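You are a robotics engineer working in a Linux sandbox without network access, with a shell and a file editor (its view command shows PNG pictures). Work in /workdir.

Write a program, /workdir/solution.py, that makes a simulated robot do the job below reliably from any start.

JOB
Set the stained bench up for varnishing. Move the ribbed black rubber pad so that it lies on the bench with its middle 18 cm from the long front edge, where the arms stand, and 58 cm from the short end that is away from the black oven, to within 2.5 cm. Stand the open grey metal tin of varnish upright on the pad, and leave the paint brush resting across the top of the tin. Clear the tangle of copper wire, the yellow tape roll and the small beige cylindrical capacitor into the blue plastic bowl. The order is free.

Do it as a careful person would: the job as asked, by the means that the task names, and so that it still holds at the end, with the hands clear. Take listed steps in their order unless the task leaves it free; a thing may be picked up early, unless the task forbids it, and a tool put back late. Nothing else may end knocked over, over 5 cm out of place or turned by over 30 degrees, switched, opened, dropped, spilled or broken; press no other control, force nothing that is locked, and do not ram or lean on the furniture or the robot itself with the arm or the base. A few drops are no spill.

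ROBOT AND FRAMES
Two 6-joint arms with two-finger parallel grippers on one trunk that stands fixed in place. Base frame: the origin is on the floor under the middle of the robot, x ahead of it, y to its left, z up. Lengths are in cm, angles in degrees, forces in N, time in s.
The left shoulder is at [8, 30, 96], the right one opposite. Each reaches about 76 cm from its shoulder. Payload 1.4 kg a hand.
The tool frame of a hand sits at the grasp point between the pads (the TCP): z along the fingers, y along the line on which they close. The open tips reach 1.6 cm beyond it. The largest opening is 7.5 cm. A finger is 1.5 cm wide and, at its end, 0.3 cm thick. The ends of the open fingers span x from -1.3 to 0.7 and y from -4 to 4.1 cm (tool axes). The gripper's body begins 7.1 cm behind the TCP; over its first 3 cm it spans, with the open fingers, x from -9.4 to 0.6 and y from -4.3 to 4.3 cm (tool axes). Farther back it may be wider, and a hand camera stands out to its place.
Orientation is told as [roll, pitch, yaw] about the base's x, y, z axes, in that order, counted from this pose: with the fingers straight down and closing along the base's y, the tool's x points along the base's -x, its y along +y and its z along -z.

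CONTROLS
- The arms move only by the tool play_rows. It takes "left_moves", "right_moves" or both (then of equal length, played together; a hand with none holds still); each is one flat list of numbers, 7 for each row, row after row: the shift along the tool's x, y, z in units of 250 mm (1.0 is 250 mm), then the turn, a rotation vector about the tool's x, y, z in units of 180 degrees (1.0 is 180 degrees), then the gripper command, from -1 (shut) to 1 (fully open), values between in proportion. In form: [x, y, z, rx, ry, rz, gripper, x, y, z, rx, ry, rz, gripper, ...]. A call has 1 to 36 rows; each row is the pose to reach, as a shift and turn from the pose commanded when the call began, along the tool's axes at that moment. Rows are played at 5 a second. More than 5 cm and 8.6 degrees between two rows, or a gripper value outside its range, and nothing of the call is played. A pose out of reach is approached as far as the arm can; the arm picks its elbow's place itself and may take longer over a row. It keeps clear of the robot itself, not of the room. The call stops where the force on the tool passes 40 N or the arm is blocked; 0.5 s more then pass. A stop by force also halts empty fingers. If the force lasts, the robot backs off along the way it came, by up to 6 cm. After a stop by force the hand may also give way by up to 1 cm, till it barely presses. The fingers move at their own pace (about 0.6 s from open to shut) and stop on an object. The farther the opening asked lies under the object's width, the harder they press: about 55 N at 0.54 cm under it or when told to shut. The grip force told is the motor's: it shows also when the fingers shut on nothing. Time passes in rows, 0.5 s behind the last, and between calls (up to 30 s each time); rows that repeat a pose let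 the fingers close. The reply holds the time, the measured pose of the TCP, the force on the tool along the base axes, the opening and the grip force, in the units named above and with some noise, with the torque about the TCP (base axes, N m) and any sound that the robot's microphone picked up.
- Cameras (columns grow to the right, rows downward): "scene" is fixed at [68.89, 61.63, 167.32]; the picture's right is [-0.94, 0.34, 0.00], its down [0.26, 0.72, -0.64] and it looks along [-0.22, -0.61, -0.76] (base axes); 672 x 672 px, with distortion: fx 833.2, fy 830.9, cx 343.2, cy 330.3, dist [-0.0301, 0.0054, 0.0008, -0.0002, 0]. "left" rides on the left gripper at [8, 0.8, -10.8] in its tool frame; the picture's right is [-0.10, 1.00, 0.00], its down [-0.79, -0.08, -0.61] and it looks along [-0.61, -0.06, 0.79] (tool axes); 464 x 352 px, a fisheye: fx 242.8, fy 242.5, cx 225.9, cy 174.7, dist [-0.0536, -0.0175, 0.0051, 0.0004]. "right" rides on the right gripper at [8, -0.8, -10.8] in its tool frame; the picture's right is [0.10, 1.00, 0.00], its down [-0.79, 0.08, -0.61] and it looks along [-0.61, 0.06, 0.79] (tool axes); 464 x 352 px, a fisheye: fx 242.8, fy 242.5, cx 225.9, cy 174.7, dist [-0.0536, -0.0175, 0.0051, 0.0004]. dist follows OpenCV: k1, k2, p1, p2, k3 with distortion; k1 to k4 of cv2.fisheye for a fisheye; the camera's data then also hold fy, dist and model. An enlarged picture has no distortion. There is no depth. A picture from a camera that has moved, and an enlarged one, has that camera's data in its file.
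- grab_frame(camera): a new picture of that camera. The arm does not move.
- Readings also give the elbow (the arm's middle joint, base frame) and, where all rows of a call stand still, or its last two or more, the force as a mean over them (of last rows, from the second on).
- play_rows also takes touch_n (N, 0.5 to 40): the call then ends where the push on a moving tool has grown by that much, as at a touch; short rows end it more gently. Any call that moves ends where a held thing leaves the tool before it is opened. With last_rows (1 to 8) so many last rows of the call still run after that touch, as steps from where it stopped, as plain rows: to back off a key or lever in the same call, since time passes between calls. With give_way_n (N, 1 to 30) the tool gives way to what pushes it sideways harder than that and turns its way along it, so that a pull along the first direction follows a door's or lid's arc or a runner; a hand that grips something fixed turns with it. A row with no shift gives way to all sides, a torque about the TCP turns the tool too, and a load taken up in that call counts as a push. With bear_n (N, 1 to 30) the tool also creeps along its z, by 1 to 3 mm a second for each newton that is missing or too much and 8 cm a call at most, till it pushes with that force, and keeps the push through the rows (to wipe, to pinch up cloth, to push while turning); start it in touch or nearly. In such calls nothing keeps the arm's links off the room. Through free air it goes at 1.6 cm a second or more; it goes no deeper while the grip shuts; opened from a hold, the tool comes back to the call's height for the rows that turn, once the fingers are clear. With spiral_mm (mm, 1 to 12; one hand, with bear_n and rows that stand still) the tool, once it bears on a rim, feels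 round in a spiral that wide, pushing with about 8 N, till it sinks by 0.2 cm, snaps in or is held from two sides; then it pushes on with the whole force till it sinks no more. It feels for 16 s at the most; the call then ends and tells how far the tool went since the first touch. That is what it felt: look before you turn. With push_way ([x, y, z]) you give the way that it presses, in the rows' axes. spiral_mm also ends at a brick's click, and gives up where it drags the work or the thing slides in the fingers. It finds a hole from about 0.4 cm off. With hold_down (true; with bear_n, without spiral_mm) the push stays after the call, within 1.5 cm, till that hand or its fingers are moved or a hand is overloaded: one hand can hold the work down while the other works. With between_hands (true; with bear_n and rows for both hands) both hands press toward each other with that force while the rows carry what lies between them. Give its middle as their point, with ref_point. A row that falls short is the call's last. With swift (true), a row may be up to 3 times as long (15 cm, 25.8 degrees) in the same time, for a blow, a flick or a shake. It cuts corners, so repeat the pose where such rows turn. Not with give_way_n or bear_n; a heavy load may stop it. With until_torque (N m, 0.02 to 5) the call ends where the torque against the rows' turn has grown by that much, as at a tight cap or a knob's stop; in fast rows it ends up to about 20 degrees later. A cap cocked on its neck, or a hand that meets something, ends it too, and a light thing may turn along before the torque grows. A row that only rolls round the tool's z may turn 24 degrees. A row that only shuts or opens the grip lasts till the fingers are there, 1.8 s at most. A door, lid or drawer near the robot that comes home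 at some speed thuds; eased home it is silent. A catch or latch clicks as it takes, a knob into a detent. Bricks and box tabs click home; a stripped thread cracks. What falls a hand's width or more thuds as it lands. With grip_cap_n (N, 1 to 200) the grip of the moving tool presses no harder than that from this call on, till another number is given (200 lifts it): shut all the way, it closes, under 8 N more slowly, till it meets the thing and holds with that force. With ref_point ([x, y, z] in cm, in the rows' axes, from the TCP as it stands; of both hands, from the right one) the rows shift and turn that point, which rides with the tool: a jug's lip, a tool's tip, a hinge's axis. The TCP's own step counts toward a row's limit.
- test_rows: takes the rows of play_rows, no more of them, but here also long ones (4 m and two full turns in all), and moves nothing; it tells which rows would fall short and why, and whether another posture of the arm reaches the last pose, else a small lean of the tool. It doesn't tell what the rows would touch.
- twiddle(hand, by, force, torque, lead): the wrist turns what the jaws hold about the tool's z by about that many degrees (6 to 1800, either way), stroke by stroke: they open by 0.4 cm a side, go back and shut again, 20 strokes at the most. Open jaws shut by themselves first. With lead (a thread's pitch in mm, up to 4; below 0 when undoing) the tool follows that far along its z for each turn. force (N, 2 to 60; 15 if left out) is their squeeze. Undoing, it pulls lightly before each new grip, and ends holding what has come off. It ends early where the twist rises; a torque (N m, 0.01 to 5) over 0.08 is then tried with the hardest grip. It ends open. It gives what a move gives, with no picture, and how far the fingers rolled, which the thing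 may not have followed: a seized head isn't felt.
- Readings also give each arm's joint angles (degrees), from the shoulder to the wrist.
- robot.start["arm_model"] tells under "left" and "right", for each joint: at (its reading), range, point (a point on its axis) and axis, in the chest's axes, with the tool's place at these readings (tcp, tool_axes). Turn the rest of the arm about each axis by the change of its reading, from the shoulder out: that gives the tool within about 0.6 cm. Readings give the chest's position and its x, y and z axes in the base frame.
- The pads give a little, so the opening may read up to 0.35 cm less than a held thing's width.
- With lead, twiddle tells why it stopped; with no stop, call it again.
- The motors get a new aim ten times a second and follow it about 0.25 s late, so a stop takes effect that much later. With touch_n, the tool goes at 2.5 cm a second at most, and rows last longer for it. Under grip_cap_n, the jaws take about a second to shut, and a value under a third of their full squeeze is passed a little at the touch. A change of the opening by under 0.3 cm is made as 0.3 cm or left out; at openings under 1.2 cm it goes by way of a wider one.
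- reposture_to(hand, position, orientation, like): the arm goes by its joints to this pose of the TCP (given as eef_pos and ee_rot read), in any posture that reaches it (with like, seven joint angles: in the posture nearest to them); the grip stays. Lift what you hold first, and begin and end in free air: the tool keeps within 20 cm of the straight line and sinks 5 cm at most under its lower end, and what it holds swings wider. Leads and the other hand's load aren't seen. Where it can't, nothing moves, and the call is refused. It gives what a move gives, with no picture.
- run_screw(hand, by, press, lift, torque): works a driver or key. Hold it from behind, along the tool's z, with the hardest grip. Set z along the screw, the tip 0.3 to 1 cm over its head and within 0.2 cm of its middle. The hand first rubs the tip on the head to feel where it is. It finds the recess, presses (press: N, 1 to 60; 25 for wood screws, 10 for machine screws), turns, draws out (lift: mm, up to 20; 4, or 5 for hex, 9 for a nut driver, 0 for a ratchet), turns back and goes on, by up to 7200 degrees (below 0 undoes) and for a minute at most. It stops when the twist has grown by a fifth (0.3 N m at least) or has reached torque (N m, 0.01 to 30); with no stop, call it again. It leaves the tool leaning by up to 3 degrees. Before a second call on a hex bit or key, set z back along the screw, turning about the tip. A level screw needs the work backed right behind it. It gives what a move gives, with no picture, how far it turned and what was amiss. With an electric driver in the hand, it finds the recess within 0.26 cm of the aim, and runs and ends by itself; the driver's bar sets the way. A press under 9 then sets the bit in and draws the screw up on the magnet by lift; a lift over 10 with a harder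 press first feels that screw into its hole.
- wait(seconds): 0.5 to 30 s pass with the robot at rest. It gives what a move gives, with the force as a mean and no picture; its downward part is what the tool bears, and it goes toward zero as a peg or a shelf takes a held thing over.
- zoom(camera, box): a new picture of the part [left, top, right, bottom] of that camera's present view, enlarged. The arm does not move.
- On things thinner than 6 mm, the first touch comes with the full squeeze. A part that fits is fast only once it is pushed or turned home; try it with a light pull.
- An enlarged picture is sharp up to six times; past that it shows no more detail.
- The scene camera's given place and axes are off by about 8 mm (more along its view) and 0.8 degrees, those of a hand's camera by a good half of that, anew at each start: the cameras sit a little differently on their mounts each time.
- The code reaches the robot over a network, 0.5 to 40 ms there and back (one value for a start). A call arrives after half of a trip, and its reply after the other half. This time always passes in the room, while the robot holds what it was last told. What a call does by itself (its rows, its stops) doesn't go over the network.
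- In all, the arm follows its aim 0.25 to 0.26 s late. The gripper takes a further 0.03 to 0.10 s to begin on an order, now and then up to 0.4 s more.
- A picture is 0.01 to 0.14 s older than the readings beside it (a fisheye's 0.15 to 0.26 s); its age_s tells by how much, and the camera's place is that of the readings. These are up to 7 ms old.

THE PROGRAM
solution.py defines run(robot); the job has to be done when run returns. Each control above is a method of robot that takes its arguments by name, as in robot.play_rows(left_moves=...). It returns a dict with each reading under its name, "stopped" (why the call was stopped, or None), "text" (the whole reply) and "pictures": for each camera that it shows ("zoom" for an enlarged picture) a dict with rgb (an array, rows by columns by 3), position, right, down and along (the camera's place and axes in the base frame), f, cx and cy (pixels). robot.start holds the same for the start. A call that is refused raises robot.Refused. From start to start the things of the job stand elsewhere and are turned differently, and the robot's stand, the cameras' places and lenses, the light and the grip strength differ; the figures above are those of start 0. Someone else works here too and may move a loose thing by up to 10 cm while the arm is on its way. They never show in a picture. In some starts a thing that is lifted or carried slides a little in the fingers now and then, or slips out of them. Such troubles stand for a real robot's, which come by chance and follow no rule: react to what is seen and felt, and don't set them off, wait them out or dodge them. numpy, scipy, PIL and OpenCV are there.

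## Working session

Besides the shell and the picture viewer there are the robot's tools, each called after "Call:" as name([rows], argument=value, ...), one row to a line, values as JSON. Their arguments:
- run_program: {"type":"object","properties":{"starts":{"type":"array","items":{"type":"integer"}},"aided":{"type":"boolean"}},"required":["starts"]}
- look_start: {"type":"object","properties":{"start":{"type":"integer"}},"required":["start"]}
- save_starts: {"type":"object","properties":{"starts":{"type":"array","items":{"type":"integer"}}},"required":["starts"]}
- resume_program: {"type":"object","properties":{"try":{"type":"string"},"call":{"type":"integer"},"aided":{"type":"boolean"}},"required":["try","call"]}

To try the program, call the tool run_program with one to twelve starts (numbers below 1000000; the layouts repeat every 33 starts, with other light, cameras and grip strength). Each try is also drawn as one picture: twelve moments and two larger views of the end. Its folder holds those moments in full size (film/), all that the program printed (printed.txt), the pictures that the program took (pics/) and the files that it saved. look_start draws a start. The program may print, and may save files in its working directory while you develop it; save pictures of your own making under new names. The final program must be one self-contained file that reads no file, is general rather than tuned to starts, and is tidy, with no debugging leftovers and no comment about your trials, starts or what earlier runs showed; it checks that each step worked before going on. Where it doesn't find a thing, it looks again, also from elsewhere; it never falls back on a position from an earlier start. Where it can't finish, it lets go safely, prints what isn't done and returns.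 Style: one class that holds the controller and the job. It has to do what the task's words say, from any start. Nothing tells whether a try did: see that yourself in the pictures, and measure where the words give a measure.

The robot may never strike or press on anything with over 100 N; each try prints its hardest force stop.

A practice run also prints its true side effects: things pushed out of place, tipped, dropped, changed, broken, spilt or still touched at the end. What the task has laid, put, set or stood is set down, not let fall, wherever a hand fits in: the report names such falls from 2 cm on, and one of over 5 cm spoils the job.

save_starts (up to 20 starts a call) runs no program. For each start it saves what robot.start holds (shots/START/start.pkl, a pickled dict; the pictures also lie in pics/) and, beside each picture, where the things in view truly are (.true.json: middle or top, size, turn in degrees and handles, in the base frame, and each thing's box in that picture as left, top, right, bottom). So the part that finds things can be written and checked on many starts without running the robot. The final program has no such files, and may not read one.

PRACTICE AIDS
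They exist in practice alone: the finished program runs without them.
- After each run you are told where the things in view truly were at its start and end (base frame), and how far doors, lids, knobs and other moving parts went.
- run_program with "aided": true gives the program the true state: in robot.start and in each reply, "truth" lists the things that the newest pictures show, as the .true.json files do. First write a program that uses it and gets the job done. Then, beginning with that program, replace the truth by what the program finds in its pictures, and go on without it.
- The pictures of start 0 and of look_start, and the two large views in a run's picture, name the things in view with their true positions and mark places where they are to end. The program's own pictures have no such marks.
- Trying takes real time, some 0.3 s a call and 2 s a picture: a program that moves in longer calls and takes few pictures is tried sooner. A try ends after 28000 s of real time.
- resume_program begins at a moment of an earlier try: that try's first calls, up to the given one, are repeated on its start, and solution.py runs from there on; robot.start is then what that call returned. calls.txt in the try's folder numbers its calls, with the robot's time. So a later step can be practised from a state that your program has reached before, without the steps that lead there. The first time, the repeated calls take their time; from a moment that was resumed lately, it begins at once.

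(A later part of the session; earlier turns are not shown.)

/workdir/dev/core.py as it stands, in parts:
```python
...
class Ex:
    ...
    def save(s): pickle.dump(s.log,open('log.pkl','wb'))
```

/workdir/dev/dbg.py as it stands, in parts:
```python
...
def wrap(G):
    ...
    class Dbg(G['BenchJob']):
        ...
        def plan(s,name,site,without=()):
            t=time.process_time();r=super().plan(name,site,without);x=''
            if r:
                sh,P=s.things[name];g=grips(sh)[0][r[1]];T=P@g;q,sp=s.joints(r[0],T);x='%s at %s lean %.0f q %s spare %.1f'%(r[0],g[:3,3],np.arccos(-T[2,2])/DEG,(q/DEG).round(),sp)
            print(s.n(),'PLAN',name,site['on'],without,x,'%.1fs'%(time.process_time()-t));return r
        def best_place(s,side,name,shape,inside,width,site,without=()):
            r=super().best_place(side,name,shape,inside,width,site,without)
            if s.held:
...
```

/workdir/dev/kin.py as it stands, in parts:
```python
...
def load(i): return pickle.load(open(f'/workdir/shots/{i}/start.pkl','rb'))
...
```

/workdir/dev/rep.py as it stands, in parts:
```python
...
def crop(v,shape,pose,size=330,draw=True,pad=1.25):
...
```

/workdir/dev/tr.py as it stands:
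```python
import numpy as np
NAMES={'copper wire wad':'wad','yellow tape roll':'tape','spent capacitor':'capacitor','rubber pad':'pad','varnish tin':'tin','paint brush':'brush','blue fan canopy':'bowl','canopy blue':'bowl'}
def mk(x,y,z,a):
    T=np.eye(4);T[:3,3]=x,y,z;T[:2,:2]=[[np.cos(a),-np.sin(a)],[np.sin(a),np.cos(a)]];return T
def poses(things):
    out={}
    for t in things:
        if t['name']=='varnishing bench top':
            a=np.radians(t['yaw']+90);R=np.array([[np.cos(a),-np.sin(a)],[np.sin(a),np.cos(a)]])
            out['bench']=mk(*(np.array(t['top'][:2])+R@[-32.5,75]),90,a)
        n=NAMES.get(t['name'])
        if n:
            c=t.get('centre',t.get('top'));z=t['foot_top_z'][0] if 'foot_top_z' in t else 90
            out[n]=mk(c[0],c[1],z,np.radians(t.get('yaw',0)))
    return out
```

```bash
cd /workdir && sed -n 318,362p src/a_head.py; cat dev/tab.py; python3 dev/tab.py 2>/dev/null | head -40
```

```text
def grips(shape):
    """Ways to take a shape: tool poses in its own axes, the opening to come with, the width held, and a cost."""
    turns, leans = np.arange(0, 360, 10) * DEG, np.arange(-20, 58, 3) * DEG
    if shape == "tin":
        turn, lean, wall = grid(turns, np.arange(0, 72, 3) * DEG, [-1, 1]).T
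        deep = np.interp(lean, [30 * DEG, 70 * DEG], [2.2, 1.5])
        middle = shift(0, wall * TIN_WALL, 0) @ shift(0.3 * deep * np.tan(lean), 0, 0)
        T = spin(2, turn) @ middle @ pointing(0, lean) @ shift(-0.1, 0, -1.1)
        return with_tips_at(T, 0.3, TIN_HEIGHT - deep), 3.6 + 0 * lean, 0.3 + 0 * lean, 0 * lean
    both = np.array([0, np.pi])
    # Each spot: place along x, ways to turn the hand, slopes of its closing line, width, height of the tips, cost.
    spots = {
        "pad": [(x, both, [0], 6.0, 0.25, 0.04 * x * x) for x in (-4.5, -3, -1.5, 0, 1.5, 3, 4.5)],
        "brush": [(x, both, [-12, -6, 0, 6, 12], width, 0.45, cost)
                  for x, width, cost in ((3.4, 5.0, 0), (-3.5, 2.1, 0.8), (-5.5, 2.7, 1.0), (-8, 3.1, 1.6))],
        "tape": [(0, turns, [-8, 0, 8], 4.0, 0.25, 0)],
        "tape on edge": [(0, both + np.pi / 2, [-10, 0, 10], 1.8, 1.5, 0)],
        "capacitor": [(0, turns, [-10, 0, 10], 2.8, 2.4, 0)],
        "capacitor lying": [(0, both, [-20, -10, 0, 10, 20], 2.8, 0.4, 0)],
        "wad": [(0, turns, [-6, 0, 6], 2.6, 0.1, 0)],
    }[shape]
    found = []
    for x, ways, slopes, width, tips, cost in spots:
        turn, lean, roll = grid(ways, leans, np.array(slopes) * DEG).T
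        opening = min(OPEN, width + 2.8)
        T = shift(x, 0, 0) @ pointing(turn, lean, roll) @ shift(-0.1, 0, -1.1)
        found.append((with_tips_at(T, opening, tips), opening + 0 * lean, width + 0 * lean, cost + 8 * np.abs(roll)))
    return tuple(np.concatenate(column) for column in zip(*found))


def with_tips_at(T, opening, height):
    tips = grid([-0.5, 0.6], [-opening / 2, opening / 2], [1.6])
    return shift(0, 0, height - apply(T, tips)[..., 2].min(-1)) @ T


# ----------------------------------------------------------------------------------------------------------- pictures

def make_view(picture):
    """A picture with its lens and its camera's pose."""
    pose = shift(picture["position"])
    axes = np.array([picture["right"], picture["down"], picture["along"]], float).T
    pose[:3, :3] = Rotation.from_matrix(axes).as_matrix()
    return dict(colours=tones(np.asarray(picture["rgb"])), pose=pose, model=picture.get("model"),
import pickle,json,sys,numpy as np
names=['copper wire wad','yellow tape roll','spent capacitor','rubber pad','varnish tin','paint brush','blue fan canopy']
for i in range(0,40):
    s=pickle.load(open(f'shots/{i}/start.pkl','rb'))
    T={}
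    for c in ['scene','left','right']:
        for t in json.load(open(f'shots/{i}/pics/000_{c}.true.json'))['things']:
            T.setdefault(t['name'],t)
    b=T['varnishing bench top']['top']
    out=f"{i:2d} b{b[0]-31.9:5.1f},{b[1]+74.4:5.1f},{b[2]} z{s['left_eef_pos'][2]:.0f} |"
    for n in names:
        t=T.get(n) or (T.get('canopy blue') if 'canopy' in n else None)
        if t is None: out+=' ---- |';continue
        c=t.get('centre',t.get('top'))
        out+=f"{c[0]:3.0f},{c[1]:4.0f}"+(f"@{t['yaw']:4.0f}" if n in('paint brush','rubber pad') else '')+'|'
    print(out)
 0 b 35.4, 59.4,90.0 z88 | 58, -10| 61,  -4| 40,  11| 60,   3@ 180| 63,  16| 47,  26@  78| 49, -25|
 1 b 30.4, 54.4,90.0 z103 | 40, -30| 40,  -9| 43,  13| 53,  -3@ 180| 66,  14| 53,  24@ -82| 63, -28|
 2 b 35.4, 59.4,90.0 z88 | 52,  -5| 37, -10| 40,  10| 80,   5@ 180| 50,   6| 46,  33@-150| 48, -24|
 3 b 35.4, 49.4,90.0 z89 | 41, -16| 46, -10| 48, -15| 59, -10@ 180| 69,  14| 49,  20@ -68| 73, -26|
 4 b 35.4, 69.4,90.0 z89 | 54,   2| 45,   7| 37,  20| 66,   6@ 180| 65,  33| 43,  41@  -8| 58, -16|
 5 b 30.4, 74.4,90.0 z103 | 42,   1| 37,  10| 32,  23| 55,  13@ 180| 70,  25| 54,  45@ -40| ---- |
 6 b 30.4, 64.4,90.0 z103 | 52,  -4| 34,   1| 40,  12| 74,   7@ 180| 59,  15| 45,  36@ -94| 60, -20|
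 7 b 35.4, 44.4,90.0 z88 | 42, -41| 45, -16| 56, -15| 79, -20@ 180| 74,   3| 46,  14@-152| 59, -41|
 8 b 35.4, 69.4,90.0 z89 | 42,   9| 48,  14| 37,  21| 61,   8@ 180| 64,  26| 52,  30@  87| 55, -10|
 9 b 30.4, 44.4,90.0 z103 | 53, -25| 47,  -9| 35, -18| 65, -16@ 180| 60,  -4| 52,  14@-101| 50, -41|
10 b 35.4, 59.4,90.0 z89 | 54,  -9| 39,  -6| 45,   5| 66,  -5@ 180| 57,   9| 49,  33@-146| 51, -25|
11 b 35.4, 69.4,90.0 z89 | 38,   0| 53,  12| 43,  15| 80,   8@ 180| 65,  22| 54,  41@ 168| 62,  -5|
12 b 40.4, 64.4,90.0 z88 | 46,  -1| 54,   6| 44,   4| 80,  14@ 180| 60,  24| 67,  36@  10| 74, -19|
13 b 30.4, 74.4,90.0 z103 | 44,   4| 38,  10| 34,  22| 62,   8@ 180| 59,  32| 39,  48@ -40| ---- |
14 b 30.4, 74.4,90.0 z103 | 44,  -2| 42,  14| 49,  24| 73,  19@ 180| 59,  29| 60,  49@ -88| 65,   4|
15 b 30.4, 54.4,90.0 z103 | 45,  -9| 36,  -6| 34,  14| 71,  -4@ 180| 70,  14| 48,  28@  59| 49, -31|
16 b 30.4, 64.4,90.0 z103 | 35, -13| 45,  -1| 50,  13| 59,   2@ 180| 64,  20| 37,  26@ -59| 62, -14|
17 b 30.4, 54.4,90.0 z103 | 35, -16| 53, -11| 48,  -8| 75,  -7@ 180| 45,   6| 42,  29@  35| 64, -28|
18 b 30.4, 24.4,90.0 z103 | 39, -52| 48, -36| 51, -24| 73, -40@ 180| 68, -24| 59,  -4@   9| 53, -50|
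19 b 30.4, 54.4,90.0 z103 | 39, -29| 39,  -7| 38,  11| 70, -18@ 180| 66,   7| 50,  30@ 142| 51, -26|
20 b 35.4, 69.4,90.0 z88 | 46,   6| 46,  -8| 39,  14| 69,  12@ 180| 69,  25| 44,  37@  50| 61,  -8|
21 b 30.4, 49.4,90.0 z103 | 43, -36| 52,  -8| 45, -17| 68, -13@ 180| 62,   6| 44,  21@  81| 63, -33|
22 b 35.4, 54.4,90.0 z88 | 44, -22| 48,   3| 52,   9| 58, -12@ 180| 64,  22| 44,  20@  93| 58, -30|
23 b 40.4,111.4,90.0 z103 | 56,  21| 53,  36| 35,  32| 61,  57@-135| 51,  65| 24,  57@ -22| 76,  33|
24 b 30.4, 74.4,90.0 z103 | 40,   7| 45,  -0| 53,  20| 71,  16@ 180| 64,  28| 38,  44@ -13| ---- |
25 b 35.4, 69.4,90.0 z89 | 42,  -1| 56,  13| 42,  11| 71,   3@ 180| 65,  22| 49,  35@ 105| 56, -16|
26 b 35.4, 49.4,90.0 z88 | 41, -27| 52, -12| 52,  -2| 67,  -7@ 180| 67,  13| 55,  24@  99| 70, -25|
27 b 30.4, 54.4,90.0 z103 | 53, -20| 42, -11| 43,  12| 61,  -7@ 180| 62,   5| 60,  19@  -1| 68, -28|
28 b 30.4, 54.4,90.0 z103 | 34, -12| 44, -17| 42,   4| 60,  -7@ 180| 69,   5| 49,  28@-143| 66, -30|
29 b 30.4, 64.4,90.0 z103 | 35, -21| 45,  -2| 50,  19| 64,   5@ 180| 67,  22| 37,  26@ 121| 52, -16|
30 b 35.4, 69.4,90.0 z89 | 52,   5| 38,  10| 38,  16| 81,  10@ 180| 57,  22| 57,  44@-125| 62, -11|
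31 b 35.4, 69.4,90.0 z88 | 40,   3| 55,  16| 40,  17| 59,   9@ 180| 66,  23| 42,  37@ -29| 63, -11|
32 b 30.4, 84.4,90.0 z103 | 34,   4| 37,  27| 33,  22| 71,  12@ 180| 68,  39| 39,  40@  10| 52,   6|
33 b 35.4, 59.4,90.0 z88 | 58, -10| 61,  -4| 40,  11| 60,   3@ 180| 63,  16| 47,  26@  78| 49, -25|
34 b 30.4, 54.4,90.0 z103 | 40, -30| 40,  -9| 43,  13| 53,  -3@ 180| 66,  14| 53,  24@ -82| 63, -28|
35 b 35.4, 59.4,90.0 z88 | 52,  -5| 37, -10| 40,  10| 80,   5@ 180| 50,   6| 46,  33@-150| 48, -24|
36 b 35.4, 49.4,90.0 z89 | 41, -16| 46, -10| 48, -15| 59, -10@ 180| 69,  14| 49,  20@ -68| 73, -26|
37 b 35.4, 69.4,90.0 z89 | 54,   2| 45,   7| 37,  20| 66,   6@ 180| 65,  33| 43,  41@  -8| 58, -16|
38 b 30.4, 74.4,90.0 z103 | 42,   1| 37,  10| 32,  23| 55,  13@ 180| 70,  25| 54,  45@ -40| ---- |
39 b 30.4, 64.4,90.0 z103 | 52,  -4| 34,   1| 40,  12| 74,   7@ 180| 59,  15| 45,  36@ -94| 60, -20|
```

Call:
run_program(starts=[0], aided=true)

```text
start 0: the program ran to its end; ended at 100 s after 38 calls; force stops 0; side effects: none; picture: runs/008_start0/film.png
truly, at the start (base frame, cm): copper wire wad middle [58.5, -9.6, 90.5], turned 38.0 degrees; canopy blue top [49.1, -25.1, 90.4], turned 18.0 degrees; yellow tape roll middle [60.9, -4.0, 90.9], turned -175.0 degrees; spent capacitor middle [39.6, 11.0, 92.7], turned 137.0 degrees; rubber pad middle [60.4, 2.6, 90.7], turned 180.0 degrees; varnishing bench top top [67.3, -15.0, 90.0], turned -90.0 degrees; varnish tin middle [63.2, 15.8, 93.7], turned 151.0 degrees; paint brush middle [46.8, 26.0, 90.8], turned 78.0 degrees; blue fan canopy middle [49.1, -25.1, 94.0], turned 18.0 degrees; cotton rag middle [51.7, 45.2, 90.1], its own corners [[63.0, 36.3, 90.1], [60.8, 55.9, 90.1], [41.1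, 53.8, 90.1], [43.3, 34.2, 90.1]], 100% lying open; left varnishing bench drawer middle [54.6, 17.9, 77.8], slid to 0.0 (shut 0.0, open 41.5); right varnishing bench drawer middle [54.6, -47.9, 77.8], slid to 0.0 (shut 0.0, open 41.5); drying oven door middle [53.8, -57.1, 114.4], turned to -0.0 degrees (shut 0.0, open 88.0)
truly, at the end (base frame, cm): copper wire wad middle [58.5, -9.6, 90.5], turned 38.0 degrees; yellow tape roll middle [60.9, -4.0, 90.9], turned -175.0 degrees; spent capacitor middle [39.6, 11.0, 92.7], turned 137.0 degrees; rubber pad middle [60.4, 2.6, 90.7], turned 180.0 degrees; varnishing bench top top [67.3, -15.0, 90.0], turned -90.0 degrees; varnish tin middle [63.2, 15.8, 93.7], turned 151.0 degrees; paint brush middle [46.8, 26.0, 90.8], turned 78.0 degrees; blue fan canopy middle [49.1, -25.1, 94.0], turned 18.0 degrees; drying oven cord middle [95.2, -23.8, 95.5]; drying oven plug middle [98.7, -21.0, 112.0], turned -90.0 degrees
truly, parts that move: left varnishing bench drawer slides from 0 (shut) to 415 (open) mm: 0 at the start, 0 to 0 on the way, 0 at the end; right varnishing bench drawer slides from 0 (shut) to 415 (open) mm: 0 at the start, 0 to 0 on the way, 0 at the end; drying oven door turns from 0 (shut) to 88 (open) degrees: -0 at the start, -0 to -0 on the way, -0 at the end
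 ~~~~~~~~~^^^^^^^^^^^^^
  File "solution.py", line 1286, in take
    if not self.unchanged([self.hand_look(side)], name, target(0)[:3, 3]):
           ~~~~~~~~~~~~~~^^^^^^^^^^^^^^^^^^^^^^^^^^^^^^^^^^^^^^^^^^^^^^^^
  File "solution.py", line 1122, in unchanged
    shift_seen = self.track(other, views, 0.15)
  File "/workdir/dev/dbg.py", line 13, in track
    r=super().track(name,views,strict)
  File "solution.py", line 1104, in track
    best = elsewhere if elsewhere[0] > max(margin + 0.05, strict) else best
                        ~~~~~~~~~^^^
TypeError: 'NoneType' object is not subscriptable
```

```bash
cd /workdir && python3 - <<'E'
s=open('dev/dbg.py').read()
s=s.replace("""'%.1fs'%(time.process_time()-t));return r
    return Dbg""","""'%.1fs'%(time.process_time()-t))
            return r
    return Dbg""")
open('dev/dbg.py','w').write(s)
E
tail -8 dev/dbg.py; cat runs/008_start0/out.txt | head -70
```

```text
            print(s.n(),'look',side,'cam',v['pose'][:3,3].round(),v.get('fit'),'links' in v,'err',e[:3],e[3:]/DEG);return v
        def fit_mount_(s,v):
            r=super().fit_mount(v);d=between(inverse(s.mount[v['side']]),inverse(r[1]));print('   mount',v['side'],'%.2f'%r[0],d[:3],d[3:]/DEG);return r
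        def search(s,name,views,*a,**k):
            t=time.process_time();r=super().search(name,views,*a,**k)
            if not a: print(s.n(),'search',name,'%.2f'%r[0],r[1],None if r[2] is None else r[2][:3,3],'%.1fs'%(time.process_time()-t))
            return r
    return Dbg
#3 bench False -1 front -0.5 end -23.2 ang -0.2 oven 93.5
#3 bench False -1 front -0.5 end -23.2 ang -0.2 oven 93.8
#13 search bowl 0.28 bowl [ 48.42 -24.63  90.  ] 0.4s
#13 search tape 0.38 tape [60.28 -3.45 90.  ] 0.8s
#13 search tin 0.20 tin [62.66 16.27 90.  ] 0.4s
#13 search pad 0.32 pad [59.83  3.2  90.  ] 0.5s
#13 search brush 0.24 brush [46.11 25.96 90.  ] 1.5s
#13 search wad 1.05 wad [58.12 -9.05 90.  ] 0.6s
#13 search capacitor 0.12 capacitor [38.93 11.26 90.  ] 1.5s
#16 look left cam [ 51.  12. 119.] (np.int64(104), 106) True err [-0.33  1.48 -0.71] [ 1.78  2.47 -0.55]
#16 bench False -1 front -0.5 end -23.5 ang -0.2 oven 94.0
#19 look left cam [ 45.  14. 123.] (np.int64(98), 101) True err [-0.26  1.47 -0.68] [ 1.8   2.44 -0.59]
#19 bench True -1 front -0.5 end 0.4 ang -0.2 oven 94.0
#22 look left cam [ 41.  30. 118.] (np.int64(71), 76) True err [-0.55  1.01 -0.65] [ 0.62  2.51 -0.74]
#22 bench True -1 front -0.5 end 0.4 ang -0.2 oven 94.0
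#25 look left cam [ 44.  17. 128.] (np.int64(94), 94) True err [-0.33  1.39 -1.03] [ 1.94  2.3  -0.69]
#25 bench True -1 front -0.5 end 0.3 ang -0.3 oven 93.7
#31 look right cam [ 42.  -1. 120.] (np.int64(115), 116) True err [-0.3  -0.99 -1.25] [-1.54  0.56 -1.13]
#31 bench True -1 front -0.5 end 0.3 ang -0.2 oven 93.8
#34 look right cam [ 44. -10. 121.] (np.int64(104), 105) True err [-0.63 -0.62 -1.46] [-1.15  0.93 -0.77]
#34 bench True -1 front -0.5 end 0.3 ang -0.2 oven 93.9
#34 bench True -1 front -0.3 end 0.2 ang -0.2 oven 94.7
#34 search bowl 0.28 bowl [ 48.79 -25.42  90.  ] 2.1s
#34 search tape 0.36 tape [60.66 -4.01 90.  ] 5.5s
#34 search tin 0.20 tin [63.05 15.86 90.  ] 2.2s
#34 search pad 0.26 pad [60.22  2.66 90.  ] 3.2s
#34 search brush 0.20 brush [46.43 25.63 90.  ] 10.1s
#34 search wad 0.86 wad [58.48 -9.69 90.  ] 1.3s
#34 search capacitor 0.10 capacitor [39.3  11.13 90.  ] 10.1s
goal err [-0.3  0.1  0. ] length 94.9
   bowl [-0.31 -0.32  0.  ] 
   tape [-0.24 -0.01  0.  ] 
   tin [-0.15  0.06  0.  ] 
   pad [-0.18  0.06  0.  ] 180
   brush [-0.37 -0.37  0.  ] 0
   wad [-0.02 -0.09  0.  ] 
   capacitor [-0.3   0.13  0.  ] 
#34 PLAN tape bowl () right at [-0.48 -0.55  2.25] lean 47 q [ 20.  49.  58.  29. -21.  -8.] spare 3.8 2.6s
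#38 look right cam [ 49. -14. 100.] (np.int64(76), 78) True err [-0.28 -0.11 -0.69] [-0.64  2.75 -1.11]
#38 track tape 0.12 0.36 terr [-0.2  0.1  0. ]
Traceback (most recent call last):
  File "solution.py", line 1492, in run
    J.main()
    ~~~~~~^^
  File "/workdir/dev/dbg.py", line 6, in main
    s.work()
    ~~~~~~^^
  File "solution.py", line 1455, in work
    self.bring(names[0], self.site_for(names[0]))
    ~~~~~~~~~~^^^^^^^^^^^^^^^^^^^^^^^^^^^^^^^^^^^
  File "solution.py", line 1409, in bring
    if self.take(name, *plan):
       ~~~~~~~~~^^^^^^^^^^^^^
  File "solution.py", line 1286, in take
    if not self.unchanged([self.hand_look(side)], name, target(0)[:3, 3]):
           ~~~~~~~~~~~~~~^^^^^^^^^^^^^^^^^^^^^^^^^^^^^^^^^^^^^^^^^^^^^^^^
  File "solution.py", line 1122, in unchanged
    shift_seen = self.track(other, views, 0.15)
  File "/workdir/dev/dbg.py", line 13, in track
    r=super().track(name,views,strict)
  File "solution.py", line 1104, in track
    best = elsewhere if elsewhere[0] > max(margin + 0.05, strict) else best
                        ~~~~~~~~~^^^
TypeError: 'NoneType' object is not subscriptable
cpu 53 calls 39
```

Call:
run_program(starts=[0], aided=true)

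```text
start 0: the program ran to its end; ended at 155 s after 78 calls; force stops 0; side effects: canopy blue was pushed out of place; picture: runs/009_start0/film.png
truly, at the start (base frame, cm): copper wire wad middle [58.5, -9.6, 90.5], turned 38.0 degrees; canopy blue top [49.1, -25.1, 90.4], turned 18.0 degrees; yellow tape roll middle [60.9, -4.0, 90.9], turned -175.0 degrees; spent capacitor middle [39.6, 11.0, 92.7], turned 137.0 degrees; rubber pad middle [60.4, 2.6, 90.7], turned 180.0 degrees; varnishing bench top top [67.3, -15.0, 90.0], turned -90.0 degrees; varnish tin middle [63.2, 15.8, 93.7], turned 151.0 degrees; paint brush middle [46.8, 26.0, 90.8], turned 78.0 degrees; blue fan canopy middle [49.1, -25.1, 94.0], turned 18.0 degrees; cotton rag middle [51.7, 45.2, 90.1], its own corners [[63.0, 36.3, 90.1], [60.8, 55.9, 90.1], [41.1, 53.8, 90.1], [43.3, 34.2, 90.1]], 100% lying open; left varnishing bench drawer middle [54.6, 17.9, 77.8], slid to 0.0 (shut 0.0, open 41.5); right varnishing bench drawer middle [54.6, -47.9, 77.8], slid to 0.0 (shut 0.0, open 41.5); drying oven door middle [53.8, -57.1, 114.4], turned to -0.0 degrees (shut 0.0, open 88.0)
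truly, at the end (base frame, cm): copper wire wad middle [68.7, -14.2, 90.5], turned -101.0 degrees; yellow tape roll middle [50.0, -26.7, 91.3], turned 137.0 degrees; spent capacitor middle [39.6, 11.0, 92.7], turned 137.0 degrees; rubber pad middle [60.4, 2.6, 90.7], turned 180.0 degrees; varnishing bench top top [67.3, -15.0, 90.0], turned -90.0 degrees; varnish tin middle [63.2, 15.8, 93.7], turned 151.0 degrees; paint brush middle [46.8, 26.0, 90.8], turned 78.0 degrees; blue fan canopy middle [49.1, -27.0, 94.0], turned 61.0 degrees; drying oven cord middle [95.2, -23.8, 95.5]
truly, parts that move: left varnishing bench drawer slides from 0 (shut) to 415 (open) mm: 0 at the start, 0 to 0 on the way, 0 at the end; right varnishing bench drawer slides from 0 (shut) to 415 (open) mm: 0 at the start, 0 to 0 on the way, 0 at the end; drying oven door turns from 0 (shut) to 88 (open) degrees: -0 at the start, -0 to -0 on the way, -0 at the end
^^^^^^^^^^^^^^^^^^^^^^^
  File "solution.py", line 1409, in bring
    if self.take(name, *plan):
       ~~~~~~~~~^^^^^^^^^^^^^
  File "solution.py", line 1301, in take
    self.play(side, np.tile(self.command[side], (len(openings), 1, 1)), openings)
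    ~~~~~~~~~^^^^^^^^^^^^^^^^^^^^^^^^^^^^^^^^^^^^^^^^^^^^^^^^^^^^^^^^^^^^^^^^^^^^
  File "solution.py", line 657, in play
    raise RuntimeError(f"the {side} arm stopped: {self.state['stopped'] or short[0]}")
RuntimeError: the right arm stopped: stopped in row 6 (right hand): the held thing left the tool; the commanded pose is now the measured one
```

```bash
cd /workdir && sed -n '/^goal err/,$p' runs/009_start0/out.txt | head -70; ls runs/009_start0 runs/009_start0/pics | head -70
```

```text
goal err [-0.3   0.22  0.  ] length 95.0
   bowl [-0.31 -0.33  0.  ] 
   tape [-0.2 -0.   0. ] 
   tin [-0.07  0.16  0.  ] 
   pad [-0.15  0.07  0.  ] 180
   brush [-0.32 -0.31  0.  ] 0
   wad [ 0.02 -0.08  0.  ] 
   capacitor [-0.29  0.18  0.  ] 
#34 PLAN tape bowl () right at [-0.48 -0.55  2.25] lean 47 q [ 21.  49.  56.  30. -20.  -8.] spare 3.5 2.5s
#38 look right cam [ 49. -14. 101.] (np.int64(77), 77) True err [ 0.    0.32 -0.74] [-0.62  2.73 -1.22]
#38 track tape 0.14 0.37 terr [-0.16  0.13  0.  ]
     settle [ 0.11 -0.37 -1.22] -> [0.07 0.04 0.06] 0.3 deg 1 trim [ 0.1  -0.33 -0.8 ] F [-2.9, 0.6, 1.4] w 6.8
#42 look right cam [ 50. -14.  97.] (np.int64(77), 80) True err [ 0.01  0.39 -0.76] [-0.59  2.81 -1.34]
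#42 track tape 0.10 0.30 terr [-0.14  0.03  0.  ]
     settle [ 0.01  0.02 -0.11] -> [ 0.01  0.02 -0.11] 0.3 deg 0 trim [ 0.1  -0.33 -0.8 ] F [-6.2, -1.2, 1.4] w 6.8
     settle [-0.09  0.3  -0.13] -> [-0.08  0.01  0.18] 0.2 deg 5 trim [-0.19  0.06 -0.53] F [-3.4, -0.7, 0.2] w 6.8
     settle [0.3  0.05 1.43] -> [ 0.   -0.15  0.11] 0.5 deg 1 trim [0.08 0.11 0.75] F [-2.4, -0.1, -0.4] w 3.78
#52 place 4.2 [ 49.52 -24.87  92.29] lean 27 tilt 20 low 91.0 room 1.3
#55 look right cam [ 35. -24. 111.] (np.int64(38), 39) True err [-0.05  0.03 -0.45] [-0.17  2.13 -1.4 ]
#56 track bowl 1.84 0.22 terr [-0.23 -0.26  0.  ]
     settle [ 0.18 -0.08 -1.22] -> [0.08 0.05 0.16] 0.3 deg 1 trim [ 0.16 -0.07 -0.34] F [-0.4, 1.1, 1.5] w 3.76
     settle [-0.13  0.1  -0.15] -> [-0.13  0.1  -0.15] 0.3 deg 0 trim [ 0.16 -0.07 -0.34] F [-0.8, 0.9, 1.8] w 3.76
     settle [-0.13  0.04 -0.22] -> [-0.13  0.04 -0.22] 0.3 deg 0 trim [ 0.16 -0.07 -0.34] F [1.2, 0.1, 0.6] w 3.76
#62 PLAN wad bowl () right at [-0.62  0.11  1.71] lean 40 q [26. 42. 67. 34. 22. 27.] spare 5.6 1.7s
#66 look right cam [ 43.  -8. 101.] (np.int64(119), 121) True err [ 0.37 -0.41 -0.66] [-0.73  1.71 -1.34]
#66 track wad 0.14 0.74 terr [-0.03  0.05  0.  ]
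     settle [ 0.08  0.06 -1.08] -> [-0.   -0.03 -0.12] 0.3 deg 1 trim [ 0.07  0.05 -0.67] F [-0.9, 0.4, 2.1] w 5.33
#70 look right cam [44. -7. 98.] (np.int64(122), 125) True err [ 0.32 -0.28 -0.7 ] [-0.78  1.79 -1.23]
#70 track wad 0.30 0.89 terr [-0.33  0.1   0.  ]
     settle [-0.02 -0.07 -0.1 ] -> [-0.02 -0.07 -0.1 ] 0.2 deg 0 trim [ 0.07  0.05 -0.67] F [0.6, 0.8, 1.7] w 5.33
     settle [-0.2  -0.17 -0.19] -> [-0.03 -0.03  0.11] 0.4 deg 5 trim [-0.33 -0.37 -0.33] F [7.6, 4.8, 2.0] w 5.33
Traceback (most recent call last):
  File "solution.py", line 1492, in run
    J.main()
    ~~~~~~^^
  File "/workdir/dev/dbg.py", line 6, in main
    s.work()
    ~~~~~~^^
  File "solution.py", line 1455, in work
    self.bring(names[0], self.site_for(names[0]))
    ~~~~~~~~~~^^^^^^^^^^^^^^^^^^^^^^^^^^^^^^^^^^^
  File "solution.py", line 1409, in bring
    if self.take(name, *plan):
       ~~~~~~~~~^^^^^^^^^^^^^
  File "solution.py", line 1301, in take
    self.play(side, np.tile(self.command[side], (len(openings), 1, 1)), openings)
    ~~~~~~~~~^^^^^^^^^^^^^^^^^^^^^^^^^^^^^^^^^^^^^^^^^^^^^^^^^^^^^^^^^^^^^^^^^^^^
  File "solution.py", line 657, in play
    raise RuntimeError(f"the {side} arm stopped: {self.state['stopped'] or short[0]}")
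RuntimeError: the right arm stopped: stopped in row 6 (right hand): the held thing left the tool; the commanded pose is now the measured one
cpu 58 calls 79
runs/009_start0:
calls.txt
film
film.png
log.pkl
out.txt
pics
printed.txt
solution.py

runs/009_start0/pics:
000_left.json
000_left.png
000_right.json
000_right.png
000_scene.json
000_scene.png
005_scene.json
005_scene.png
006_zoom.json
006_zoom.png
007_zoom.json
007_zoom.png
008_zoom.json
008_zoom.png
009_zoom.json
009_zoom.png
010_zoom.json
010_zoom.png
011_zoom.json
011_zoom.png
012_zoom.json
012_zoom.png
013_zoom.json
013_zoom.png
014_zoom.json
014_zoom.png
015_scene.json
015_scene.png
019_left.json
019_left.png
022_left.json
022_left.png
026_left.json
026_left.png
030_left.json
030_left.png
039_right.json
039_right.png
042_right.json
042_right.png
047_right.json
047_right.png
052_right.json
052_right.png
068_right.json
068_right.png
069_zoom.json
069_zoom.png
081_right.json
081_right.png
085_right.json
085_right.png
```

View /workdir/runs/009_start0/film.png

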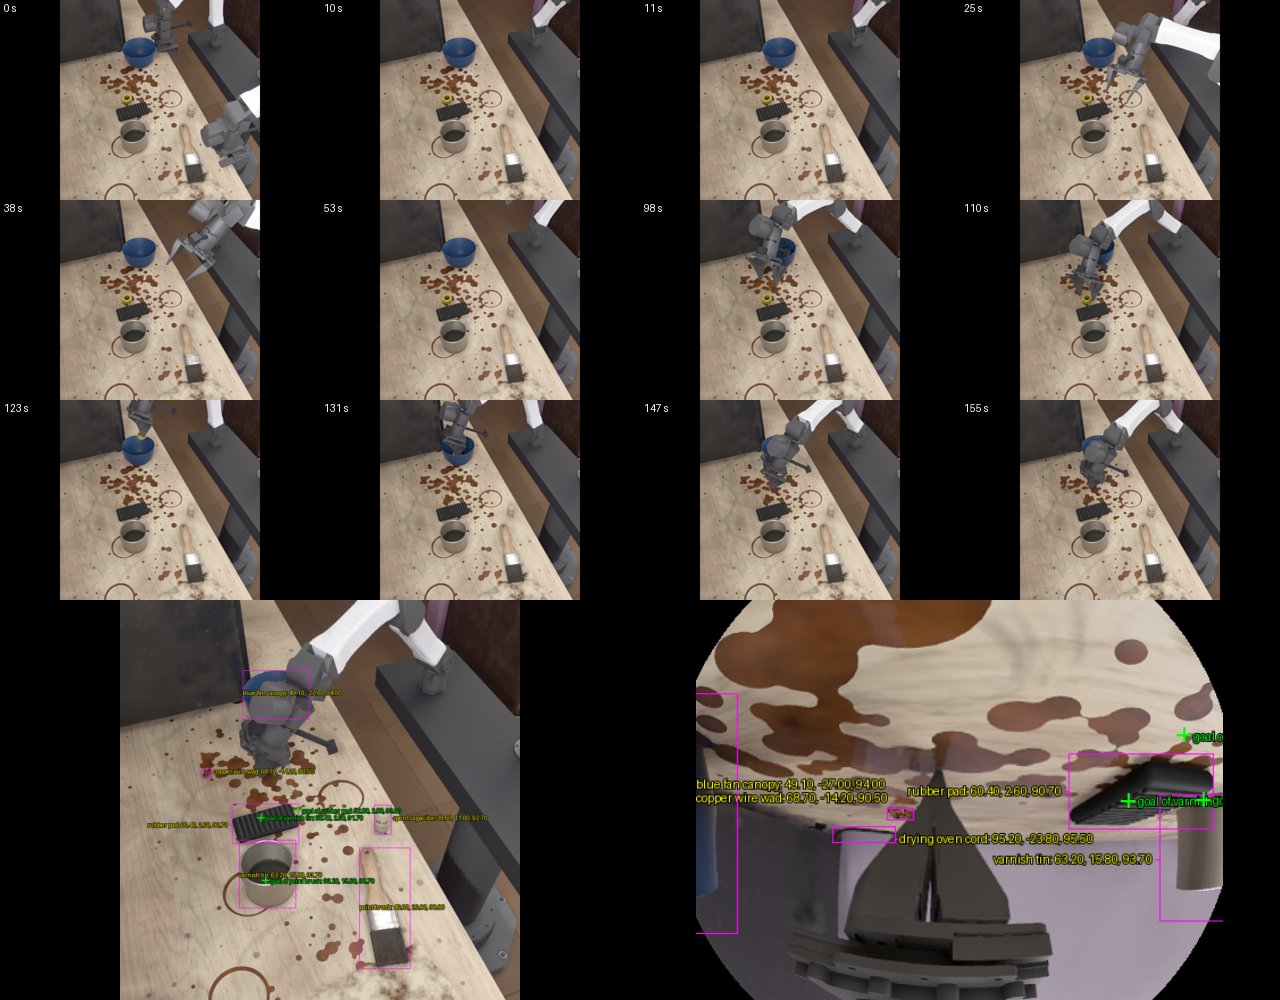

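```bash
cd /workdir && cat > dev/lg.py <<'E'
import sys,pickle,numpy as np
sys.path.insert(0,'/workdir/dev')
import tr
np.set_printoptions(precision=2, suppress=True, linewidth=200)
L=pickle.load(open(sys.argv[1]+'/log.pkl','rb'))
a,b=int(sys.argv[2]),int(sys.argv[3])
T={}
for i,(n,k,r) in enumerate(L):
    P=tr.poses(r.get('truth',[]));ch=''
    for x,p in P.items():
        if x in T and np.abs(T[x]-p).max()>0.05: ch+=' %s->%s'%(x,p[:3,3])
        T[x]=p
    if a<=i<=b:
        side='left' if 'left_moves' in k else 'right' if 'right_moves' in k else None
        s=''
        if side: s='%s n=%d %s %s F%s w%.2f g%.0f %s'%(side,len(k[side+'_moves'])//7,r[side+'_eef_pos'],r[side+'_ee_rot'],r[side+'_ft_force'],r[side+'_gripper_width'],r[side+'_grasp_force'],r['stopped'] or '')
        print(i,n,r.get('t',''),s,k.get('camera',''),ch,[r[x] for x in r if 'sound' in x or 'heard' in x] or '')
E
python3 dev/lg.py runs/009_start0 35 79; ls runs/009_start0/film
```

```text
35 play_rows 98.3 right n=23 [58.55, -6.03, 100.11] [11.7, -46.8, 32.5] F[4.1, 1.5, 2.4] w7.50 g0    
36 play_rows 99.4 right n=2 [58.57, -6.04, 100.1] [11.7, -46.8, 32.4] F[-7.7, -1.4, -2.1] w6.80 g0    
37 wait 100.4    
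38 grab_frame   right  
39 play_rows 103.2 right n=8 [59.21, -5.4, 97.43] [11.4, -48.5, 32.9] F[3.6, 1.6, 3.9] w6.80 g0    bowl->[ 49.2 -24.9  89.5] 
40 play_rows 103.9 right n=1 [59.25, -5.81, 96.15] [10.0, -48.0, 34.4] F[-2.9, 0.6, 1.4] w6.80 g0    bowl->[ 49.6 -26.   88.7] 
41 wait 104.9    
42 grab_frame   right  
43 play_rows 105.9 right n=1 [59.59, -5.66, 95.42] [9.7, -48.2, 34.6] F[-6.2, -1.2, 1.4] w6.80 g0    bowl->[ 49.7 -26.   88.3] 
44 play_rows 107.8 right n=7 [60.36, -5.21, 93.15] [9.3, -48.3, 35.0] F[-1.4, 0.2, 1.1] w6.80 g0    bowl->[ 49.8 -25.2  87.3] 
45 play_rows 108.5 right n=1 [60.4, -5.09, 93.09] [9.4, -48.5, 34.7] F[0.7, -0.4, 1.7] w6.80 g0    
46 play_rows 109.2 right n=1 [60.25, -4.91, 92.8] [9.5, -48.0, 34.4] F[-6.4, -3.3, -1.2] w6.80 g0    bowl->[ 49.6 -27.3  89.5] 
47 play_rows 110.0 right n=1 [60.26, -4.94, 92.85] [9.6, -47.8, 34.4] F[-2.8, -1.0, 0.2] w6.80 g0    bowl->[ 49.1 -27.   90. ] 
48 play_rows 110.7 right n=1 [60.38, -4.85, 92.89] [9.5, -48.2, 34.4] F[-2.5, -0.7, 0.8] w6.80 g0    
49 play_rows 111.4 right n=1 [60.35, -4.92, 92.84] [9.8, -48.1, 34.2] F[-3.4, -0.7, 0.2] w6.80 g0    
50 play_rows 114.5 right n=8 [60.18, -4.91, 92.83] [10.6, -47.8, 33.8] F[1.4, 1.1, 0.5] w3.78 g54    tape->[61.2 -4.3 90. ] 
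51 play_rows 116.6 right n=8 [59.7, -5.16, 93.89] [11.1, -46.3, 33.3] F[3.2, 0.6, -1.0] w3.78 g54    tape->[60.6 -4.5 90.8] 
52 play_rows 117.4 right n=1 [60.0, -4.96, 95.21] [11.2, -47.5, 33.5] F[-2.4, -0.1, -0.4] w3.78 g53    tape->[60.9 -4.2 92.3] 
53 play_rows 121.9 right n=16 [46.53, -25.38, 105.99] [8.2, -28.6, -11.9] F[-8.6, 0.9, -6.4] w3.78 g53    tape->[ 47.3 -25.4 102.3] 
54 wait 122.9    
55 grab_frame   right  
56 zoom   scene  
57 play_rows 125.5 right n=8 [47.3, -26.78, 103.15] [7.2, -28.1, -11.5] F[0.0, 0.4, 1.8] w3.76 g53    tape->[ 48.  -26.8  99.4] 
58 play_rows 126.2 right n=1 [47.4, -26.91, 101.77] [7.1, -27.8, -11.5] F[-0.4, 1.1, 1.5] w3.76 g52    tape->[ 48.1 -26.9  98. ] 
59 play_rows 129.0 right n=11 [48.98, -26.9, 96.24] [7.6, -27.9, -11.5] F[-0.8, 0.9, 1.8] w3.76 g53    tape->[ 49.7 -26.9  92.5] 
60 play_rows 130.9 right n=7 [49.44, -26.82, 94.37] [7.6, -27.9, -11.5] F[1.2, 0.1, 0.6] w3.76 g53    tape->[ 50.2 -26.9  90.6] 
61 play_rows 132.4 right n=4 [49.44, -26.82, 94.29] [7.6, -27.8, -11.5] F[-1.6, 0.4, 0.9] w5.33 g0    tape->[ 50.  -26.7  90.4] 
62 play_rows 135.7 right n=14 [47.12, -26.99, 103.88] [7.2, -26.5, -11.4] F[0.2, -0.9, -4.5] w5.33 g0    
63 play_rows 139.8 right n=9 [55.33, -9.22, 99.31] [1.1, -41.5, -9.0] F[-3.1, -1.8, -0.8] w5.33 g0    
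64 play_rows 140.7 right n=2 [55.33, -9.21, 99.32] [1.1, -41.5, -9.1] F[-4.2, -3.8, -2.1] w5.33 g0    
65 wait 141.7    
66 grab_frame   right  
67 play_rows 144.6 right n=8 [56.22, -8.88, 96.74] [1.7, -41.9, -9.7] F[-1.7, -0.2, 1.0] w5.33 g0    
68 play_rows 145.3 right n=1 [56.3, -8.79, 95.78] [1.6, -41.8, -9.6] F[-0.9, 0.4, 2.1] w5.33 g0    
69 wait 146.3    
70 grab_frame   right  
71 play_rows 147.3 right n=1 [56.41, -8.89, 94.86] [1.6, -41.8, -9.7] F[0.6, 0.8, 1.7] w5.33 g0    
72 play_rows 149.2 right n=7 [57.43, -8.94, 92.6] [1.7, -42.1, -10.1] F[-0.6, -0.2, 0.7] w5.33 g0    
73 play_rows 149.9 right n=1 [57.31, -8.98, 92.3] [1.3, -41.8, -9.7] F[-0.1, -0.3, 1.1] w5.33 g0    
74 play_rows 150.7 right n=1 [57.3, -9.06, 92.27] [1.2, -41.8, -9.6] F[1.1, 1.4, 1.4] w5.33 g0    
75 play_rows 151.4 right n=1 [57.28, -9.05, 92.23] [1.3, -41.6, -9.6] F[-4.0, -3.1, -0.8] w5.33 g0    
76 play_rows 152.1 right n=1 [57.29, -9.06, 92.27] [1.3, -41.6, -9.6] F[1.1, 1.3, -0.1] w5.33 g0    
77 play_rows 152.8 right n=1 [57.26, -9.08, 92.3] [1.9, -41.8, -9.9] F[7.6, 4.8, 2.0] w5.33 g0    
78 play_rows 155.3 right n=8 [57.19, -9.28, 92.27] [1.7, -41.4, -9.7] F[-0.8, -0.5, -1.4] w0.00 g42 stopped in row 6 (right hand): the held thing left the tool; the commanded pose is now the measured one   wad->[ 68.7 -14.2  90. ] 
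00_0s.png
01_10s.png
02_11s.png
03_25s.png
04_38s.png
05_53s.png
06_98s.png
07_110s.png
08_123s.png
09_131s.png
10_147s.png
11_155s.png
```

```bash
cd /workdir && python3 - <<'E'
from PIL import Image
ims=[Image.open('runs/009_start0/film/%s.png'%n) for n in ('06_98s','07_110s','11_155s')]
print(ims[0].size)
o=Image.new('RGB',(1500,900))
for i,im in enumerate(ims):
    s=im.size[0]/672
    o.paste(im.crop((int(170*s),int(60*s),int(450*s),int(340*s))).resize((500,500),Image.LANCZOS),(500*i,0))
o.paste(Image.open('runs/009_start0/pics/047_right.png'),(0,520))
o.paste(Image.open('runs/009_start0/pics/052_right.png'),(500,520))
o.paste(Image.open('runs/009_start0/pics/085_right.png'),(1000,520))
o.save('dev/a.png')
E
```

```text
(640, 400)
```

View /workdir/dev/a.png

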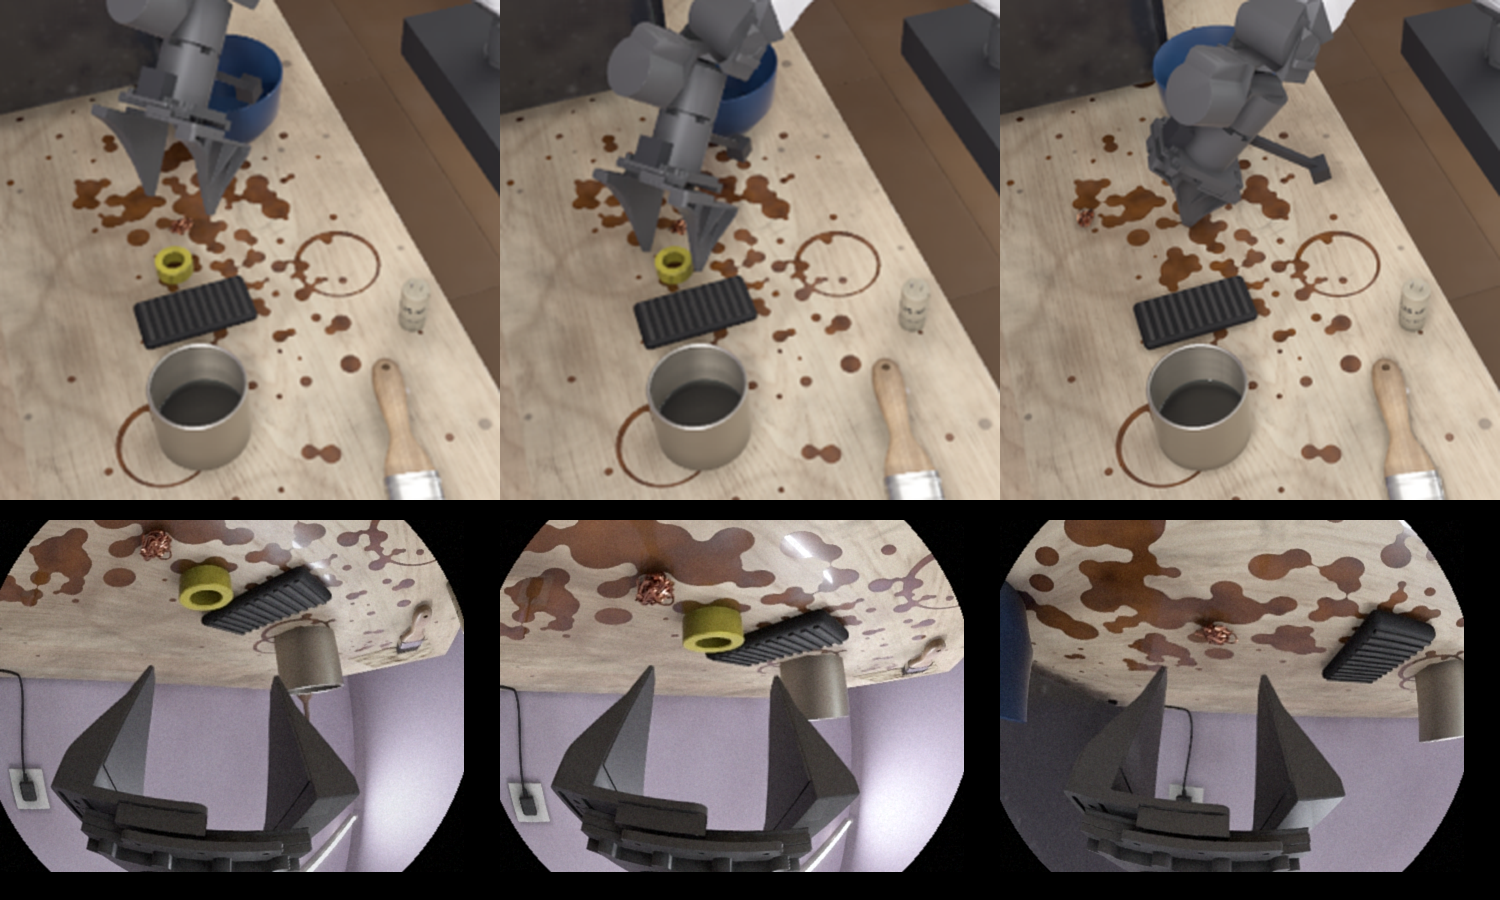

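```bash
cd /workdir && cat dev/tr.py; python3 - <<'E'
import pickle
L=pickle.load(open('runs/009_start0/log.pkl','rb'))
for i in (35,39,40,43,44,45,46,47):
    for t in L[i][2].get('truth',[]):
        if 'canopy' in t['name']: print(i,{k:v for k,v in t.items() if k not in('box',)})
E
```

```text
import numpy as np
NAMES={'copper wire wad':'wad','yellow tape roll':'tape','spent capacitor':'capacitor','rubber pad':'pad','varnish tin':'tin','paint brush':'brush','blue fan canopy':'bowl','canopy blue':'bowl'}
def mk(x,y,z,a):
    T=np.eye(4);T[:3,3]=x,y,z;T[:2,:2]=[[np.cos(a),-np.sin(a)],[np.sin(a),np.cos(a)]];return T
def poses(things):
    out={}
    for t in things:
        if t['name']=='varnishing bench top':
            a=np.radians(t['yaw']+90);R=np.array([[np.cos(a),-np.sin(a)],[np.sin(a),np.cos(a)]])
            out['bench']=mk(*(np.array(t['top'][:2])+R@[-32.5,75]),90,a)
        n=NAMES.get(t['name'])
        if n:
            c=t.get('centre',t.get('top'));z=t['foot_top_z'][0] if 'foot_top_z' in t else 90
            out[n]=mk(c[0],c[1],z,np.radians(t.get('yaw',0)))
    return out
35 {'name': 'canopy blue', 'top': [49.1, -25.1, 90.4], 'size': [7.6, 7.6], 'yaw': 18.0}
35 {'name': 'blue fan canopy', 'centre': [49.1, -25.1, 94.0], 'size': [15.0, 14.3, 8.0], 'yaw': 18.0, 'tilt': 0, 'foot_top_z': [90.0, 98.0]}
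39 {'name': 'blue fan canopy', 'centre': [49.2, -24.9, 94.5], 'size': [15.0, 14.3, 8.0], 'yaw': 18.0, 'tilt': 6, 'foot_top_z': [89.5, 99.4]}
40 {'name': 'canopy blue', 'top': [49.7, -27.2, 92.1], 'size': [7.6, 7.6], 'yaw': 18.0}
40 {'name': 'blue fan canopy', 'centre': [49.6, -26.0, 95.5], 'size': [15.0, 14.3, 8.0], 'yaw': 18.0, 'tilt': 21, 'foot_top_z': [88.7, 102.2]}
43 {'name': 'canopy blue', 'top': [49.9, -27.7, 92.7], 'size': [7.6, 7.6], 'yaw': 16.0}
43 {'name': 'blue fan canopy', 'centre': [49.7, -26.0, 95.9], 'size': [15.0, 14.3, 8.0], 'yaw': 16.0, 'tilt': 29, 'foot_top_z': [88.3, 103.5]}
44 {'name': 'canopy blue', 'top': [49.8, -28.0, 94.0], 'size': [7.6, 7.6], 'yaw': 8.0}
44 {'name': 'blue fan canopy', 'centre': [49.8, -25.2, 96.3], 'size': [15.0, 14.3, 8.0], 'yaw': 8.0, 'tilt': 49, 'foot_top_z': [87.3, 105.3]}
45 {'name': 'canopy blue', 'top': [49.8, -28.0, 94.0], 'size': [7.6, 7.6], 'yaw': 8.0}
45 {'name': 'blue fan canopy', 'centre': [49.8, -25.2, 96.3], 'size': [15.0, 14.3, 8.0], 'yaw': 8.0, 'tilt': 49, 'foot_top_z': [87.3, 105.4]}
46 {'name': 'canopy blue', 'top': [49.1, -27.8, 91.3], 'size': [7.6, 7.6], 'yaw': 40.0}
46 {'name': 'blue fan canopy', 'centre': [49.6, -27.3, 94.8], 'size': [15.0, 14.3, 8.0], 'yaw': 40.0, 'tilt': 10, 'foot_top_z': [89.5, 100.2]}
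47 {'name': 'canopy blue', 'top': [49.1, -27.0, 90.4], 'size': [7.6, 7.6], 'yaw': 61.0}
47 {'name': 'blue fan canopy', 'centre': [49.1, -27.0, 94.0], 'size': [15.0, 14.3, 8.0], 'yaw': 61.0, 'tilt': 0, 'foot_top_z': [90.0, 98.0]}
```

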